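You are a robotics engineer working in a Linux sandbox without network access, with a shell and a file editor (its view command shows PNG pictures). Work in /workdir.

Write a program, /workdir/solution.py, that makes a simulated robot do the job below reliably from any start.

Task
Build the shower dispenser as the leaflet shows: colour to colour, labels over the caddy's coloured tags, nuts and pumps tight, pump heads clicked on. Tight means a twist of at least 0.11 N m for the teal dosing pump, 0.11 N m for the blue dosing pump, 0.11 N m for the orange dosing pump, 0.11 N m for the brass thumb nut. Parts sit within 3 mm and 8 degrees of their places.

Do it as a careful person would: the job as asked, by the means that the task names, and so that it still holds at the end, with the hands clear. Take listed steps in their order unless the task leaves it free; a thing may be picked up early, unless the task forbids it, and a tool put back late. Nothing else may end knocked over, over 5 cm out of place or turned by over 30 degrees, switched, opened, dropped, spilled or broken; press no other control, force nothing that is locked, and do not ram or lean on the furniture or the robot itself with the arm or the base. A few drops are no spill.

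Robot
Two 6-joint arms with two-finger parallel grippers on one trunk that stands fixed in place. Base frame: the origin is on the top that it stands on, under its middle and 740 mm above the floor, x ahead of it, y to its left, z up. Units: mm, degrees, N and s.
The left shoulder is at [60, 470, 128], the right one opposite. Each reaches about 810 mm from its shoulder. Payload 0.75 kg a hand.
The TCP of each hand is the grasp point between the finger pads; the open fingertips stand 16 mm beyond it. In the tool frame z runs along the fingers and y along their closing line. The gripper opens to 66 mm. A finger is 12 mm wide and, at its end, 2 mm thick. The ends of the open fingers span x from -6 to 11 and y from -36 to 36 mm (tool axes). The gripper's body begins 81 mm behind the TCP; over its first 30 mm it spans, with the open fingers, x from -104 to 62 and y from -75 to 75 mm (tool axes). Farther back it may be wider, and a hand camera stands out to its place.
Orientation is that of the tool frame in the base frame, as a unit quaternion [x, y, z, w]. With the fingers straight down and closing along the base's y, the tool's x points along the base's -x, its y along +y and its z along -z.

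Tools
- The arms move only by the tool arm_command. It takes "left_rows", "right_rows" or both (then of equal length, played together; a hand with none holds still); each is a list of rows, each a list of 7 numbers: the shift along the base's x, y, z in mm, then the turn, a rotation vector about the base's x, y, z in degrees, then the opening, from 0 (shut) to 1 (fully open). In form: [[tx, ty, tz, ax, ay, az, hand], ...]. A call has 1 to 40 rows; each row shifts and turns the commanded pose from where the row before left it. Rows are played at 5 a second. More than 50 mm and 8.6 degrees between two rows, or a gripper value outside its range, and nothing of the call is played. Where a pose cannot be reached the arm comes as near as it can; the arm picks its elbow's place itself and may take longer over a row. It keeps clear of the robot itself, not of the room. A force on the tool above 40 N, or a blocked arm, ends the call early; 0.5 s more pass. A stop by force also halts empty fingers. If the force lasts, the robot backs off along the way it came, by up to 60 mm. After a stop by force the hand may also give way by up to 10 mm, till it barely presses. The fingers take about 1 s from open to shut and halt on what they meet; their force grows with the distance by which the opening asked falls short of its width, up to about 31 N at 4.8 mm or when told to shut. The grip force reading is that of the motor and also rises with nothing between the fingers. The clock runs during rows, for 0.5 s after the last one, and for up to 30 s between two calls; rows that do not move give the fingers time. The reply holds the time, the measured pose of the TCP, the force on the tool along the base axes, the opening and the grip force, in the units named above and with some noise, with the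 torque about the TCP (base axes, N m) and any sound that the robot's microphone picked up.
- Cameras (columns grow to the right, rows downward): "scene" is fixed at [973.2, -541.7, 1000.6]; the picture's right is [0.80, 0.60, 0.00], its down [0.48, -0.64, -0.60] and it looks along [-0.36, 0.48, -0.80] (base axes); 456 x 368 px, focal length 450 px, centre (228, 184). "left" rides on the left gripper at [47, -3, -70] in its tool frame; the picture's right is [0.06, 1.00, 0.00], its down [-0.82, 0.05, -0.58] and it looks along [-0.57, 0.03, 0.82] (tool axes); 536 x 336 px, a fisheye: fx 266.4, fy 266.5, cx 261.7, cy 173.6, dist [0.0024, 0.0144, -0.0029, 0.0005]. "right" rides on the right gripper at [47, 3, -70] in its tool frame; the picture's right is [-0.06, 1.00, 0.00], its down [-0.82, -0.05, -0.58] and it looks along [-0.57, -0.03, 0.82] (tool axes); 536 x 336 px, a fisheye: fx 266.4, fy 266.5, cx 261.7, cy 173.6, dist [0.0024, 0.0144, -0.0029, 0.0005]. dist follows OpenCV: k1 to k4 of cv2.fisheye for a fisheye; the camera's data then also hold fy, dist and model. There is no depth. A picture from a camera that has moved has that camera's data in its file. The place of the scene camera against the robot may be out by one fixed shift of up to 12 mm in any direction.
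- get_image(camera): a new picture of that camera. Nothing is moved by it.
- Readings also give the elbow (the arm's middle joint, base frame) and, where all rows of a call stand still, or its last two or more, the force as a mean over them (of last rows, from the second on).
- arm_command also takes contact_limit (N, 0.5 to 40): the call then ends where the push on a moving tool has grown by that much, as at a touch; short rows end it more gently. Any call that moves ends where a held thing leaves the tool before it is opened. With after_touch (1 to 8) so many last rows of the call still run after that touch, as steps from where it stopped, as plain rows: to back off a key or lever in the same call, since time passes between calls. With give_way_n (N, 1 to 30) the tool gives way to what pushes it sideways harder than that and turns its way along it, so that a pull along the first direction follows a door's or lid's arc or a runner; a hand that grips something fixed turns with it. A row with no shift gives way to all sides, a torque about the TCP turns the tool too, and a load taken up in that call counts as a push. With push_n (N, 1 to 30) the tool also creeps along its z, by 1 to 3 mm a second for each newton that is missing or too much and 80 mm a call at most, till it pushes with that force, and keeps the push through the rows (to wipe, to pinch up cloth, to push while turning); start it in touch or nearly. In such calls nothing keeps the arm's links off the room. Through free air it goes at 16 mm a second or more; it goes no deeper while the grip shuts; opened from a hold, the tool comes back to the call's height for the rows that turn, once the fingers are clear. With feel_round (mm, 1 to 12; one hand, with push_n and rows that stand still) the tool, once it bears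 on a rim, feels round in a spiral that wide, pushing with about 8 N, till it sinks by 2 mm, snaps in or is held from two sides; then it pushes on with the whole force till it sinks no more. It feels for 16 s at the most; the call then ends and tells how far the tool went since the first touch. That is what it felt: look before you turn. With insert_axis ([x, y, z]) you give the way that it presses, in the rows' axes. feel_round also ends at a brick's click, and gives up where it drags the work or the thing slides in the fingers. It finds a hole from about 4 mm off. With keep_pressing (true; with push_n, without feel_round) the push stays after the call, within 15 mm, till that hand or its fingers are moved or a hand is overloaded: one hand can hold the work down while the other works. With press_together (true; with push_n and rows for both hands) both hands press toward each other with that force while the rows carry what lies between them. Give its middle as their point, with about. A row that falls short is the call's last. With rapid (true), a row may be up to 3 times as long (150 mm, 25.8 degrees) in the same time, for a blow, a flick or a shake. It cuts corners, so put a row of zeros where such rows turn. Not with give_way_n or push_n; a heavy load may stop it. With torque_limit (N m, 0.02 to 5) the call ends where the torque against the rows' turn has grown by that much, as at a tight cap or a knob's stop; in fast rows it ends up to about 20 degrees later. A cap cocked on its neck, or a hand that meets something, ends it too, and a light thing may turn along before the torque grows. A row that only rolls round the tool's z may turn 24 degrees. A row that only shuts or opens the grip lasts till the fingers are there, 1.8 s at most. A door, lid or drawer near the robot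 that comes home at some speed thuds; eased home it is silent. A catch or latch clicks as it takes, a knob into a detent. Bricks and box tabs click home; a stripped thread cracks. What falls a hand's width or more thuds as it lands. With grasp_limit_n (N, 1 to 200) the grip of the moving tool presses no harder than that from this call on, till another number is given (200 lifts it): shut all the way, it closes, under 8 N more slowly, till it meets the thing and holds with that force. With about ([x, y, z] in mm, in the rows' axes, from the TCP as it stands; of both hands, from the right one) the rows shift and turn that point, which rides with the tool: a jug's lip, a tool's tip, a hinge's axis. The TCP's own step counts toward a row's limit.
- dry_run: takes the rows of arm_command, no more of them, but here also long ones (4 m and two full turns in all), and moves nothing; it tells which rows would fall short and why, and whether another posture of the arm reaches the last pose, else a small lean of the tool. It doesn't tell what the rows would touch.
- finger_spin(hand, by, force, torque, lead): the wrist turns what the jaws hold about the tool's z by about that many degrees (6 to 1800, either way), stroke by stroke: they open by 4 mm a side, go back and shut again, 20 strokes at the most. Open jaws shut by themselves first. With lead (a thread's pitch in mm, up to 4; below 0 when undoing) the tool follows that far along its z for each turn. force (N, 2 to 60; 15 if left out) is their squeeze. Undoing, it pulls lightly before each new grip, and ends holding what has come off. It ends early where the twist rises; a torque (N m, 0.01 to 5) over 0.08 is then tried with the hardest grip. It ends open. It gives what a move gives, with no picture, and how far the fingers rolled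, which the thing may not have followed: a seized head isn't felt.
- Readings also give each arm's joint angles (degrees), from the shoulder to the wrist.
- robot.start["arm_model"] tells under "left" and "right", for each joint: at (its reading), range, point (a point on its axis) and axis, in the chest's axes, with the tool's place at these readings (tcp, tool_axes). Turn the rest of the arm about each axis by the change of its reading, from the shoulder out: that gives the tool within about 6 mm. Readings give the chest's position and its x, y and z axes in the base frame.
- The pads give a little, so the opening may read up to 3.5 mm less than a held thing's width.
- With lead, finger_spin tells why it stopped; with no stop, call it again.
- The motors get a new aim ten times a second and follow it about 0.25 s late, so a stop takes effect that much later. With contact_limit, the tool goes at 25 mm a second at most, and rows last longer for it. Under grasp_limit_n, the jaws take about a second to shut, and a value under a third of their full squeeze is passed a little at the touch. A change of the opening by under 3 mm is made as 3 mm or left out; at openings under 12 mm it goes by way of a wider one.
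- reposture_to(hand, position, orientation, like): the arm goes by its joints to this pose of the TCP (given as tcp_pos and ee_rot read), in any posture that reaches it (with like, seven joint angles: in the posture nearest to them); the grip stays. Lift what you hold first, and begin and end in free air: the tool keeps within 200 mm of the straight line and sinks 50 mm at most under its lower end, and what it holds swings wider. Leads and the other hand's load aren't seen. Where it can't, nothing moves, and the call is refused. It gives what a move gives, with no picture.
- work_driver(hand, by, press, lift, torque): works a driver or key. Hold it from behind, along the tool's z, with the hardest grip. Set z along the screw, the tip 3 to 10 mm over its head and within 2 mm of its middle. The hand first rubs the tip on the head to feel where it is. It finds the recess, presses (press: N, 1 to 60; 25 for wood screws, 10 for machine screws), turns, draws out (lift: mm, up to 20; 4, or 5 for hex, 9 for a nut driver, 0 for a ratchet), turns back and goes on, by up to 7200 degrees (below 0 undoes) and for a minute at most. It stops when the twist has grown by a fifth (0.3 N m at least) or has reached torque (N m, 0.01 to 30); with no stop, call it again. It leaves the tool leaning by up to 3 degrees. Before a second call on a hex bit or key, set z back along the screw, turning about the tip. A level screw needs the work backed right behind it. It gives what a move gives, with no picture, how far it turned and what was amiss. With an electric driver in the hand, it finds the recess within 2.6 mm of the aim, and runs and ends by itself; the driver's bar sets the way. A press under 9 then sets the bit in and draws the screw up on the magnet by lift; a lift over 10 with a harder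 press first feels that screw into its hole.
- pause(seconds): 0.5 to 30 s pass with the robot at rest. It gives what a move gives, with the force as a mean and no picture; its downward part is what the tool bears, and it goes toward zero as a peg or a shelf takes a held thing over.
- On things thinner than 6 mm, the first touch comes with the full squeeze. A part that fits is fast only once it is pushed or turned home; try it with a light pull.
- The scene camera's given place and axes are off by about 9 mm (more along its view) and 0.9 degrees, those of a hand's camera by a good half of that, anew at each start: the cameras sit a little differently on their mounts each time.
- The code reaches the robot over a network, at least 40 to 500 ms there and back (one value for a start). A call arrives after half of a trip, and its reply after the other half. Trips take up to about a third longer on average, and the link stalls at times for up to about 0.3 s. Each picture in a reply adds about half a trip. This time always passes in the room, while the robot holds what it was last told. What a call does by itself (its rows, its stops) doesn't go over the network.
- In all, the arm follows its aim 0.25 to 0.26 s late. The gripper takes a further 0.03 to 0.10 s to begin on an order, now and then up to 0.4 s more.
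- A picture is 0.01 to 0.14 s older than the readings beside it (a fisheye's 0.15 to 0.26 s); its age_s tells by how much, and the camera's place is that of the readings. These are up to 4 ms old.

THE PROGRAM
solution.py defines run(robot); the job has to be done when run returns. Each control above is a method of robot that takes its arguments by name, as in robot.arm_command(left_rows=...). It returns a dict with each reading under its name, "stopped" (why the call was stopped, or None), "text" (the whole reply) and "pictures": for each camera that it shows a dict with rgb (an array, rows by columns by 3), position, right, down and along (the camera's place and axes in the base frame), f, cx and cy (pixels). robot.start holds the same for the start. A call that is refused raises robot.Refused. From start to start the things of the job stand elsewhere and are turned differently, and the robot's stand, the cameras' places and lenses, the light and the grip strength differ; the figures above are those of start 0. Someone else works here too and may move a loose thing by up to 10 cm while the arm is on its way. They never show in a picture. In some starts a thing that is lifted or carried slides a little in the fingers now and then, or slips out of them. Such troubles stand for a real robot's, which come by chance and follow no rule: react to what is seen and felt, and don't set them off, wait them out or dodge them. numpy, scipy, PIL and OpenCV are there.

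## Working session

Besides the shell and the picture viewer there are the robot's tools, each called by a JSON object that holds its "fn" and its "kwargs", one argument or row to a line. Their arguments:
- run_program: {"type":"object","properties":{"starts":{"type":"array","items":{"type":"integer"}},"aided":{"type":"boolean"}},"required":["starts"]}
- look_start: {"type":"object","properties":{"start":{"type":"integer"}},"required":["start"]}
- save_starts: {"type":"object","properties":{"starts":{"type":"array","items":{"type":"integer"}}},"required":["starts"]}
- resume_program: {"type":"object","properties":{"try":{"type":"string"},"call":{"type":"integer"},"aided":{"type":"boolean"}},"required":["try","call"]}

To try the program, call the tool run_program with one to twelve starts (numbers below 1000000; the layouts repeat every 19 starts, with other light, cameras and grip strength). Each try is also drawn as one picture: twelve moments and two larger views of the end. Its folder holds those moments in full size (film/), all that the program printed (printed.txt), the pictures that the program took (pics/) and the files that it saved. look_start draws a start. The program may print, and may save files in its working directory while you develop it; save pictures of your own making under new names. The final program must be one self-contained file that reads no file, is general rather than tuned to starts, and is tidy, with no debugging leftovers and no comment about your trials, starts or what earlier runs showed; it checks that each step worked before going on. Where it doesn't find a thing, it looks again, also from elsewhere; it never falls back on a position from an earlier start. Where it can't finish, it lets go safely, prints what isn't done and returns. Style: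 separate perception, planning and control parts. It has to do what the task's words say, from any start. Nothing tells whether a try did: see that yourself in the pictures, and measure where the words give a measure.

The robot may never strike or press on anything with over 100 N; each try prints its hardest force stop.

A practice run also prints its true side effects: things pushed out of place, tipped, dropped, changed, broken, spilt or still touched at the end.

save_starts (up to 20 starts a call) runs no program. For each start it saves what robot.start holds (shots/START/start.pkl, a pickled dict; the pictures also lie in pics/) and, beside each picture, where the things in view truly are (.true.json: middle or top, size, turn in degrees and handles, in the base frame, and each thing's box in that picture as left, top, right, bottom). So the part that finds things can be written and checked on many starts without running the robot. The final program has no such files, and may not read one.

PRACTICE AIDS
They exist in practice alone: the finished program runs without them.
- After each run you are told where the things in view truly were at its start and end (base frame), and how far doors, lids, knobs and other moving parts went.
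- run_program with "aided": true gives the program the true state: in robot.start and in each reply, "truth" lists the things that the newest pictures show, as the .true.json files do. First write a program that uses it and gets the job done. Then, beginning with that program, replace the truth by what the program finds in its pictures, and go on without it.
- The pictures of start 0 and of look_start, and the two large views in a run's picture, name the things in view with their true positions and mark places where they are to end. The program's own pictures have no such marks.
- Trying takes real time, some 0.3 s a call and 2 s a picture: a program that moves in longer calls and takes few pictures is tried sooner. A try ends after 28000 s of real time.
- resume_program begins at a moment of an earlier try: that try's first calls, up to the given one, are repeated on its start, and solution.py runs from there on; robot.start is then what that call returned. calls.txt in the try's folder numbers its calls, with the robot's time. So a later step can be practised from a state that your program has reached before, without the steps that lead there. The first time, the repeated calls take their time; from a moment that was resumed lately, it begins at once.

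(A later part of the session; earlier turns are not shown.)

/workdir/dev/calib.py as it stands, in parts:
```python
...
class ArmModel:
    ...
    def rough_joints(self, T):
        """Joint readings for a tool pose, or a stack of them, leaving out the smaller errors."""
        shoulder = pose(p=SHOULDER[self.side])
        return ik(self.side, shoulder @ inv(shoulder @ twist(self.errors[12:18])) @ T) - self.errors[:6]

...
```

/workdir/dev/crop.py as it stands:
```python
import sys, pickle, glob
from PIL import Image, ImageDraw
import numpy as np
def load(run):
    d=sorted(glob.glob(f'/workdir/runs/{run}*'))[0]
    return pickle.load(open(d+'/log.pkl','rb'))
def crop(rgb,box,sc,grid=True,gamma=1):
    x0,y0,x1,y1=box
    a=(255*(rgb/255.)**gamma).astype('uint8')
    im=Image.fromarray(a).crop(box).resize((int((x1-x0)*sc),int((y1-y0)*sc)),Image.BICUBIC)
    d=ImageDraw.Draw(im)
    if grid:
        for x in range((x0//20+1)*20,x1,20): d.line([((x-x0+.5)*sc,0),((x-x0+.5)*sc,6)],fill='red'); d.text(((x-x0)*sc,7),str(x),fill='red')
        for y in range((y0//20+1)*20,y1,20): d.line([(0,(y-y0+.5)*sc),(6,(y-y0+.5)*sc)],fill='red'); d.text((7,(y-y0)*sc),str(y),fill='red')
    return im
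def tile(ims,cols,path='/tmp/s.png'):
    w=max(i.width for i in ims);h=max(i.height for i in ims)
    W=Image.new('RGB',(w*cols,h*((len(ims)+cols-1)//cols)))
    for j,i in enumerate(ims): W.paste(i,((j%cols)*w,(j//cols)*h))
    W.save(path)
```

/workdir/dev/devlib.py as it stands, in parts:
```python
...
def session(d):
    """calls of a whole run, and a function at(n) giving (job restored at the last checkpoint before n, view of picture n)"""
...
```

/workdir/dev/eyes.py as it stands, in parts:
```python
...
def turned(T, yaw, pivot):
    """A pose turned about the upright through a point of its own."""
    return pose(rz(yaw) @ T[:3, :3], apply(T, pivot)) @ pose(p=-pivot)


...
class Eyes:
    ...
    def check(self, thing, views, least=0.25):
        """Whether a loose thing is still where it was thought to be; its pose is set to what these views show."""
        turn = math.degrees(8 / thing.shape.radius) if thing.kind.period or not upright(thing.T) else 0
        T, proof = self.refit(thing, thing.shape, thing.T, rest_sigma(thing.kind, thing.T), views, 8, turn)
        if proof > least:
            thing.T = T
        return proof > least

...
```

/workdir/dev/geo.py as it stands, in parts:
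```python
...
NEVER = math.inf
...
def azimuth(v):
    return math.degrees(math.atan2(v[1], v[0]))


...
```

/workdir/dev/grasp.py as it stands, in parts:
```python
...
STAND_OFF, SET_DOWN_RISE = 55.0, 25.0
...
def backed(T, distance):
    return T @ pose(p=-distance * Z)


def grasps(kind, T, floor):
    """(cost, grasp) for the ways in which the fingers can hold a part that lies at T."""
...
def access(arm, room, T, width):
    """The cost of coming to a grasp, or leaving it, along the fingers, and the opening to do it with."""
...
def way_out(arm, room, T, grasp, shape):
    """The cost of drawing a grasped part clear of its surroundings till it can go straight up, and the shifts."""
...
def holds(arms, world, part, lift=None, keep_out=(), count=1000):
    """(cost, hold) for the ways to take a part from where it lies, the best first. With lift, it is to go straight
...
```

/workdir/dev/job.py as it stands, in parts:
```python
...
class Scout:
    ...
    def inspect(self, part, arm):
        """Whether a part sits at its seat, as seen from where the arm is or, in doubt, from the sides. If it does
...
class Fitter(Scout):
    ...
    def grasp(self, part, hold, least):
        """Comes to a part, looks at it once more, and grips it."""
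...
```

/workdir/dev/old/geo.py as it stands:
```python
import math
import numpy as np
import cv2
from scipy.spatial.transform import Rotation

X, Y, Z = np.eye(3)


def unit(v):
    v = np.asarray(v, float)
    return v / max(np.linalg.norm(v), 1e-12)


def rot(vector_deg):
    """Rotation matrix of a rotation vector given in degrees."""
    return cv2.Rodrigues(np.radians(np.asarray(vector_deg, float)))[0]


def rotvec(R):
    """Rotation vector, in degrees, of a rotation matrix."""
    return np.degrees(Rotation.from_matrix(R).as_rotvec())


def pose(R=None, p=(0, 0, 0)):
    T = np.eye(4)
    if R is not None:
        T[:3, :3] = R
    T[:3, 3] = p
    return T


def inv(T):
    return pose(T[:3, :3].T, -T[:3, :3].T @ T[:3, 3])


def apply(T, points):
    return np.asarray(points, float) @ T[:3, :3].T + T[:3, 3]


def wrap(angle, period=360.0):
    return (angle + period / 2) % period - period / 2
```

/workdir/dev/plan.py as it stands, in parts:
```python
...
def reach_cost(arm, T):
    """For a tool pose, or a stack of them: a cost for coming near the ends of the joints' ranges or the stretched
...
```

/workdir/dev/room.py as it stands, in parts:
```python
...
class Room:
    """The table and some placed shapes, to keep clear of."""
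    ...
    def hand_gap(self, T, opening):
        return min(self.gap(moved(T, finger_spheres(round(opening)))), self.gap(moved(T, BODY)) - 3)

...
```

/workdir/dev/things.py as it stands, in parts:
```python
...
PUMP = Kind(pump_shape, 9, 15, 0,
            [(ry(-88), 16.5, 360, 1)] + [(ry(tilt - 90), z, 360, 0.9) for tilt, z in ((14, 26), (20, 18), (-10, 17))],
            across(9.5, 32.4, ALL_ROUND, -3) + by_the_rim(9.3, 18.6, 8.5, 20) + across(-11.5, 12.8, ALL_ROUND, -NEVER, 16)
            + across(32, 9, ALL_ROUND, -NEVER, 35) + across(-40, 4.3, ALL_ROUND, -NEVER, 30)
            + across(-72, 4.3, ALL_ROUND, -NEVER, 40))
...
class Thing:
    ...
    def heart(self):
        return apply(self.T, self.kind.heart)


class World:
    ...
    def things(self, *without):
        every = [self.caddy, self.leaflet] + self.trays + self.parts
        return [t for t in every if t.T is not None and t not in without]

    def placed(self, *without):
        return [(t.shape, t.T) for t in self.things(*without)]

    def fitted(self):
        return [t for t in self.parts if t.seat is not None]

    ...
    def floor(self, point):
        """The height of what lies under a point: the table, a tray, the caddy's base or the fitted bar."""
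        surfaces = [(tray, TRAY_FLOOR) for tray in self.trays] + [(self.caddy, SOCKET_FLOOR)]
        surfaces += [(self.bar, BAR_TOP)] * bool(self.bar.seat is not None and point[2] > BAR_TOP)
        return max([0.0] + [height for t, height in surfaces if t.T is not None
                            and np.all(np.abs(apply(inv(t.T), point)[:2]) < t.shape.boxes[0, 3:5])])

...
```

View /tmp/s.png

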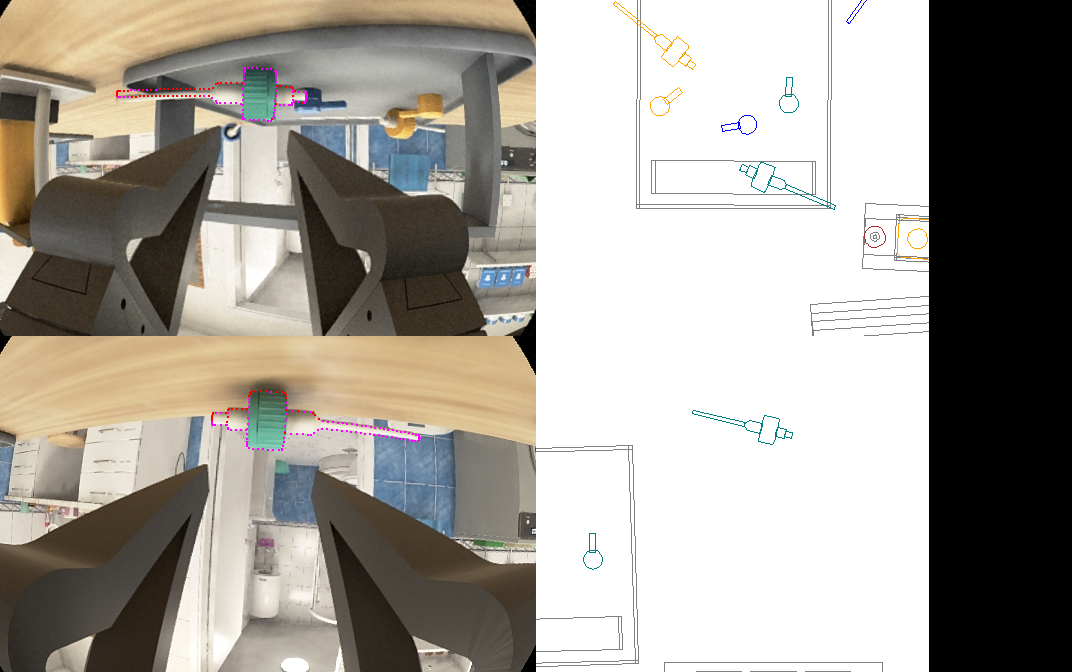

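```bash
cd /workdir/dev; cat m_f.py; cat ../runs/026_start3/log.txt | cut -c1-200 | head -30; python - <<'EOF'
import pickle,numpy as np
np.set_printoptions(precision=1,suppress=True,linewidth=200)
C=pickle.load(open('/workdir/runs/027_start11/calls.pkl','rb'))
for n in (187,188,189,190,191,459,461,462):
    name,kw,r=C[n]
    if 'left_joint angles' in r: print(n,list(kw),len(list(kw.values())[0]),r['left_joint angles'],r['left_tcp_pos'],r['left_force'],r['stopped'],[l[:200] for l in r['text'].splitlines() if 'short' in l or 'reach' in l])
EOF
```

```text
from spy import *
def run(robot):
    j=begin(robot); a=j.arms[0]
    try:
        j.rise_and_park()
        for goal in ([-35,-15,150,20,-28,10],[-40,-18,145,-45,-25,-100],[-35,-15,150,5,-35,150]):
            a.follow([np.array(goal,float)]); print(goal,a.q,a.tool()[:3,3])
            a.follow([PARKED]); print('back',a.q)
    finally: j.robot.save()
188 ['right_rows'] 34 [0.9, -25.4, 0.0, 99.9, -0.7, 87.3, 1.3] [336.8, 467.9, 314.7] [2.2, -1.0, 2.0] None []
189 ['left_rows'] 17 [28.3, 58.4, 0.0, 28.5, 40.4, 97.2, 92.7] [500.5, 87.1, 98.4] [-7.3, 4.5, 0.7] None []
190 ['left_rows'] 17 [-0.1, -25.0, 0.0, 99.7, -0.7, 87.2, 0.6] [338.6, 472.7, 314.1] [3.2, -0.3, 3.3] None []
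459 ['left_rows'] 19 [36.6, -5.2, 0.0, 156.3, 23.6, -28.8, -20.0] [355.2, 299.3, 58.8] [0.4, -0.6, 2.9] None []
461 ['left_rows'] 15 [0.0, -24.9, 0.0, 98.3, 0.3, 87.8, 0.1] [339.6, 468.8, 322.4] [0.4, -0.9, -2.8] None []cat: ../runs/026_start3/log.txt: No such file or directory
```

```bash
cd /workdir/dev; cat > tg9.py <<'EOF'
from devlib import *
import kin, grasp, plan, calib
C,at=session('027_start11'); j,v=at(460); w=j.world; p=w.pumps[0]
j.eyes.check(p,[v]); print(p.T[:3,3],p.T[:3,2],[t for t in C[0][2]['truth'] if t['name']=='teal dosing pump'], w.trays[0].T[:3,3],azimuth(w.trays[0].T[:,0]))
def show(tag,H): print(tag,len(H),[(round(c),h.arm.side[0],h.grasp.width,(p.T@h.grasp.G)[:3,2].round(1).tolist(),round(h.grasp.G[2,3])) for c,h in H[:4]],flush=True)
show('as is',holds(j.arms,w,p))
T0=p.T
for sk in (-20,-10,10,20):
    p.T=turned(T0,sk,PUMP.heart); show(f'skew {sk}',holds(j.arms,w,p))
p.T=T0
keep=[(t,t.T) for t in w.heads+w.pumps[1:]]
for t,_ in keep: t.T=None
show('no loose',holds(j.arms,w,p))
for t,T in keep: t.T=T
keep=[(t,t.T) for t in [w.caddy]+w.fitted()]
for t,_ in keep: t.T=None
show('no caddy',holds(j.arms,w,p))
for t,T in keep: t.T=T
import inspect
src=inspect.getsource(kin.ik).replace('> 152','> 125'); exec(src,kin.__dict__); calib.ik=kin.ik
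show('wide j4',holds(j.arms,w,p))
EOF
python tg9.py
```

```text
[423.4 274.6  20.2] [0.3 1.  0. ] [{'name': 'teal dosing pump', 'centre': [403.0, 255.0, 19.0], 'size': [32.0, 32.0, 125.0], 'yaw': -22.0, 'tilt': 88, 'foot_top_z': [-5.0, 42.0]}] [518.7 318.4   0.7] 89.74762281060491
as is 0 []
skew -20 0 []
skew -10 0 []
skew 10 0 []
skew 20 0 []
no loose 0 []
no caddy 0 []
wide j4 0 []
```

```bash
cd /workdir/dev; cat > tg9.py <<'EOF'
from devlib import *
import kin, grasp, plan, calib, collections
C,at=session('027_start11'); j,v=at(460); w=j.world; p=w.pumps[0]
print(p.T[:3,3],azimuth(p.T[:,2]),p.T[2,2])
def why(skew=0,T0=p.T):
    p.T=turned(T0,skew,PUMP.heart)
    around,withp=Room(w.placed(p)),Room(w.placed()); R=collections.defaultdict(list); arm=j.arms[0]
    for c,g in grasps(p.kind,p.T,w.floor(p.heart())):
        T=p.T@g.G; k=(g.width,round((g.G[2,3])/20))
        if reach_cost(arm,T)==NEVER: R[k+('reach',)].append(T); continue
        if reach_cost(arm,backed(T,STAND_OFF))==NEVER: R[k+('standoff',)].append(T); continue
        if access(arm,withp,T,g.width)[0]==NEVER:
            o=g.width+9; gaps=[Room([(t.shape,t.T)],-99).hand_gap(T,o) for t in w.things()]+[Room([]).hand_gap(T,o)]; i=int(np.argmin(gaps))
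            R[k+('access',)].append((round(gaps[i],1),([t.name for t in w.things()]+['table'])[i],T[:3,2].round(1).tolist())); continue
        R[k+('ok' if way_out(arm,around,T,g,p.shape)[0]<NEVER else 'out',)].append(T)
    for k,x in sorted(R.items()): print(skew,k,len(x),sorted(x,reverse=True)[:3] if k[-1]=='access' else '')
why()
print('---- by hand clearance only')
withp=Room(w.placed()); arm=j.arms[0]; out=[]
for g in p.kind.grips:
  for back in (0,5,10):
    T=backed(p.T@g.G,back)
    if T[2,2]>0: continue
    gap=withp.hand_gap(T,g.width+9)
    if gap>-1: out.append((g.width,round(g.G[2,3]),round(gap,1),back,T[:3,2].round(2).tolist(),'xup' if T[2,0]>0 else 'xdn',arm.model.rough_joints(T).round().tolist())); break
for o in out[:60]: print(o)
print(len(out))
EOF
python tg9.py | cut -c1-230
```

```text
[420.7 274.8  20.3] 66.94785611776553 0.043423013393930655
0 (4.3, -4, 'access') 56 [(np.float64(-3.6), 'locking bar', [0.4, -0.3, -0.9]), (np.float64(-3.8), 'parts tray', [0.3, -0.5, -0.8]), (np.float64(-4.1), 'parts tray', [-0.2, 0.1, -1.0])]
0 (4.3, -4, 'standoff') 3 
0 (4.3, -3, 'access') 38 [(np.float64(-5.9), 'parts tray', [-0.5, 0.1, -0.9]), (np.float64(-7.2), 'parts tray', [-0.5, -0.1, -0.8]), (np.float64(-7.7), 'parts tray', [-0.3, -0.0, -1.0])]
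0 (4.3, -2, 'access') 112 [(np.float64(-1.7), 'parts tray', [0.6, 0.2, -0.8]), (np.float64(-2.1), 'parts tray', [-0.3, 0.5, -0.8]), (np.float64(-3.3), 'parts tray', [-0.1, 0.3, -0.9])]
0 (4.3, -2, 'reach') 2 
0 (4.3, -2, 'standoff') 5 
0 (9, 1, 'access') 34 [(np.float64(-4.9), 'parts tray', [0.6, 0.3, -0.7]), (np.float64(-6.9), 'parts tray', [0.6, 0.3, -0.7]), (np.float64(-8.9), 'parts tray', [0.4, 0.3, -0.9])]
0 (9, 1, 'reach') 2 
0 (9, 2, 'access') 86 [(np.float64(-3.1), 'parts tray', [-0.6, -0.3, -0.8]), (np.float64(-3.4), 'parts tray', [-0.3, -0.0, -1.0]), (np.float64(-3.8), 'parts tray', [-0.5, 0.1, -0.9])]
0 (9, 2, 'reach') 2 
0 (12.8, -1, 'access') 65 [(np.float64(-3.1), 'parts tray', [0.5, -0.0, -0.8]), (np.float64(-3.4), 'parts tray', [0.5, -0.0, -0.8]), (np.float64(-3.4), 'parts tray', [-0.1, 0.3, -0.9])]
0 (12.8, 0, 'access') 46 [(np.float64(-2.9), 'parts tray', [0.5, -0.2, -0.9]), (np.float64(-3.6), 'parts tray', [-0.5, -0.1, -0.8]), (np.float64(-3.8), 'parts tray', [0.3, -0.1, -1.0])]
0 (18.6, 0, 'access') 21 [(np.float64(0.3), 'table', [0.8, -0.3, -0.4]), (np.float64(0.1), 'parts tray', [0.5, -0.2, -0.9]), (np.float64(-1.5), 'parts tray', [-0.4, 0.2, -0.9])]
0 (18.6, 0, 'ok') 1 
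0 (18.6, 0, 'out') 1 
0 (18.6, 0, 'reach') 45 
0 (18.6, 0, 'standoff') 8 
0 (32.4, 0, 'access') 28 [(np.float64(-3.6), 'parts tray', [0.4, 0.3, -0.9]), (np.float64(-4.6), 'parts tray', [0.3, 0.1, -0.9]), (np.float64(-5.6), 'parts tray', [-0.1, 0.3, -0.9])]
0 (32.4, 1, 'access') 27 [(np.float64(-4.8), 'parts tray', [-0.3, -0.2, -0.9]), (np.float64(-6.8), 'parts tray', [-0.4, -0.3, -0.9]), (np.float64(-7.1), 'parts tray', [-0.3, -0.2, -0.9])]
---- by hand clearance only
(18.6, 9, np.float64(1.2), 5, [0.72, -0.28, -0.64], 'xup', [33.0, 4.0, 146.0, 23.0, -20.0, 158.0])
(18.6, 9, np.float64(-0.6), 5, [0.68, -0.26, -0.69], 'xup', [33.0, 3.0, 143.0, -146.0, 16.0, -33.0])
(18.6, 9, np.float64(1.3), 5, [0.63, -0.23, -0.74], 'xup', [32.0, 2.0, 140.0, -120.0, 11.0, -59.0])
(18.6, 9, np.float64(-0.5), 0, [0.58, -0.21, -0.78], 'xup', [32.0, 3.0, 137.0, -76.0, 9.0, -103.0])
(18.6, 9, np.float64(1.3), 0, [0.53, -0.19, -0.83], 'xup', [32.0, 3.0, 134.0, -39.0, 13.0, -140.0])
(18.6, 9, np.float64(0.1), 0, [0.48, -0.16, -0.86], 'xup', [31.0, 4.0, 131.0, -24.0, 18.0, -155.0])
(18.6, 9, np.float64(-0.6), 5, [0.12, -0.0, -0.99], 'xup', [30.0, 13.0, 109.0, -6.0, 54.0, -174.0])
(18.6, 9, np.float64(-1.0), 5, [0.05, 0.02, -1.0], 'xup', [29.0, 15.0, 105.0, -5.0, 59.0, -174.0])
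(18.6, 9, np.float64(-0.0), 0, [-0.55, 0.27, -0.79], 'xdn', [28.0, 46.0, 61.0, -1.0, 112.0, -177.0])
(18.6, 9, np.float64(1.6), 5, [-0.6, 0.29, -0.75], 'xdn', [27.0, 51.0, 54.0, -1.0, 119.0, -177.0])
(18.6, 9, np.float64(-0.4), 5, [-0.65, 0.31, -0.7], 'xdn', [27.0, 55.0, 48.0, -1.0, 124.0, -177.0])
(18.6, 9, np.float64(-0.3), 5, [-0.69, 0.32, -0.65], 'xdn', [27.0, 59.0, 42.0, -0.0, 130.0, -177.0])
(18.6, 9, np.float64(0.3), 0, [-0.73, 0.34, -0.59], 'xdn', [27.0, 63.0, 38.0, 0.0, 135.0, -176.0])
(18.6, 9, np.float64(-0.9), 5, [-0.77, 0.35, -0.53], 'xdn', [27.0, 71.0, 24.0, 1.0, 145.0, -176.0])
(18.6, 9, np.float64(0.3), 0, [0.85, -0.34, -0.4], 'xdn', [33.0, 14.0, 151.0, 11.0, -50.0, -9.0])
(18.6, 9, np.float64(2.1), 0, [0.82, -0.33, -0.46], 'xdn', [33.0, 11.0, 150.0, 12.0, -42.0, -10.0])
(18.6, 9, np.float64(2.1), 0, [0.79, -0.31, -0.53], 'xdn', [33.0, 8.0, 148.0, 15.0, -34.0, -13.0])
(18.6, 9, np.float64(-0.7), 0, [0.76, -0.29, -0.58], 'xdn', [33.0, 6.0, 146.0, 18.0, -26.0, -17.0])
(18.6, 9, np.float64(0.7), 5, [0.72, -0.28, -0.64], 'xdn', [33.0, 3.0, 145.0, 25.0, -18.0, -24.0])
(18.6, 9, np.float64(-0.2), 0, [0.68, -0.26, -0.69], 'xdn', [32.0, 4.0, 141.0, -144.0, 15.0, 145.0])
(18.6, 9, np.float64(0.9), 0, [0.63, -0.23, -0.74], 'xdn', [32.0, 3.0, 139.0, -116.0, 10.0, 117.0])
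(18.6, 9, np.float64(1.4), 0, [0.58, -0.21, -0.78], 'xdn', [32.0, 3.0, 136.0, -67.0, 10.0, 67.0])
(18.6, 9, np.float64(0.2), 0, [0.53, -0.19, -0.83], 'xdn', [31.0, 4.0, 132.0, -36.0, 14.0, 36.0])
(18.6, 9, np.float64(-0.9), 5, [0.12, -0.0, -0.99], 'xdn', [30.0, 14.0, 107.0, -6.0, 55.0, 6.0])
(18.6, 9, np.float64(0.0), 5, [-0.5, 0.25, -0.83], 'xup', [28.0, 45.0, 63.0, -2.0, 108.0, 3.0])
(18.6, 9, np.float64(0.7), 5, [-0.55, 0.27, -0.79], 'xup', [28.0, 48.0, 57.0, -1.0, 114.0, 3.0])
(18.6, 9, np.float64(0.3), 10, [-0.6, 0.29, -0.75], 'xup', [27.0, 53.0, 50.0, -1.0, 121.0, 3.0])
(18.6, 9, np.float64(0.7), 10, [-0.65, 0.31, -0.7], 'xup', [27.0, 57.0, 43.0, -1.0, 127.0, 3.0])
(12.8, -10, np.float64(-0.2), 10, [0.76, 0.08, -0.65], 'xdn', [49.0, 14.0, 132.0, -93.0, 40.0, -160.0])
(12.8, -10, np.float64(-0.7), 10, [0.67, -0.25, -0.7], 'xdn', [36.0, 8.0, 139.0, -137.0, 17.0, -129.0])
(12.8, -14, np.float64(-0.8), 10, [0.67, -0.25, -0.7], 'xup', [37.0, 8.0, 139.0, -135.0, 17.0, 50.0])
(9, 30, np.float64(-0.0), 10, [-0.75, -0.2, -0.64], 'xdn', [14.0, 50.0, 63.0, 21.0, 114.0, -88.0])
(9, 30, np.float64(-0.6), 10, [-0.73, -0.03, -0.68], 'xdn', [18.0, 50.0, 60.0, 14.0, 115.0, -88.0])
(9, 30, np.float64(1.0), 10, [-0.69, 0.14, -0.71], 'xdn', [21.0, 51.0, 58.0, 6.0, 117.0, -88.0])
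(9, 34, np.float64(0.8), 10, [-0.69, 0.14, -0.71], 'xup', [21.0, 51.0, 58.0, 5.0, 117.0, 91.0])
(9, 34, np.float64(-1.0), 5, [-0.73, -0.03, -0.68], 'xup', [17.0, 50.0, 62.0, 13.0, 114.0, 91.0])
(9, 34, np.float64(-0.7), 10, [-0.75, -0.2, -0.64], 'xup', [14.0, 50.0, 63.0, 21.0, 113.0, 91.0])
(4.3, -38, np.float64(-0.5), 10, [0.72, -0.09, -0.68], 'xdn', [48.0, 11.0, 134.0, -100.0, 31.0, -155.0])
(4.3, -42, np.float64(-0.9), 10, [0.67, -0.25, -0.7], 'xup', [42.0, 9.0, 137.0, -123.0, 20.0, 42.0])
(4.3, -42, np.float64(-0.2), 10, [0.72, -0.09, -0.68], 'xup', [49.0, 12.0, 134.0, -99.0, 31.0, 24.0])
40
```

```bash
cd /workdir/dev; ls; wc -l geo.py kin.py shapes.py things.py room.py camera.py calib.py eyes.py plan.py grasp.py control.py job.py; cat mk.sh; cat ed.py
```

```text
build.py
cache1.py
calib.py
cam0.py
camera.py
control.py
crop.py
devlib.py
e1.py
e2.py
e3.py
ed.py
explore_lib.py
eyes.py
f1.py
f2.py
f3.py
f4.py
f5.py
f6.py
f7.py
fake.py
geo.py
grasp.py
job.py
kin.py
m1.py
m2.py
m3.py
m4.py
m5.py
m_a.py
m_b.py
m_f.py
m_id.py
m_survey.py
meas.py
mk.sh
old
plan.py
room.py
shapes.py
shapes0.py
sheet.py
spy.py
t1.py
t2.py
t3.py
t4.py
t5.py
t6.py
t7.py
t8.py
ta1.py
ta2.py
ta3.py
tb1.py
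tb2.py
tb3.py
tb4.py
tb5.py
tc.py
tg1.py
tg2.py
tg3.py
tg4.py
tg5.py
tg6.py
tg7.py
tg8.py
tg9.py
things.py
things0.py
ti1.py
ti2.py
ti3.py
tj1.py
tk1.py
tm1.py
tn1.py
tn2.py
tn3.py
top.py
tp1.py
tp2.py
tp3.py
tp4.py
tp5.py
tp6.py
truthlib.py
ts1.py
ts2.py
tw1.py
tx.py
v1.py
   134 geo.py
    81 kin.py
    99 shapes.py
   250 things.py
    70 room.py
   199 camera.py
   103 calib.py
   401 eyes.py
   143 plan.py
   220 grasp.py
   174 control.py
   715 job.py
  2589 total
#!/bin/bash
cd /workdir/dev && python build.py geo.py kin.py shapes.py things.py room.py camera.py calib.py eyes.py plan.py grasp.py control.py job.py "$@" && python -m py_compile /workdir/solution.py
def sub(f,a,b,n=1):
    s=open(f).read(); assert s.count(a)>=1,(f,a[:60]); open(f,'w').write(s.replace(a,b) if n==0 else s.replace(a,b,n))
def block(f,start,end,new):
    s=open(f).read(); a=s.index(start); b=s.index(end,a+1) if end else len(s); open(f,'w').write(s[:a]+new+s[b:])
```

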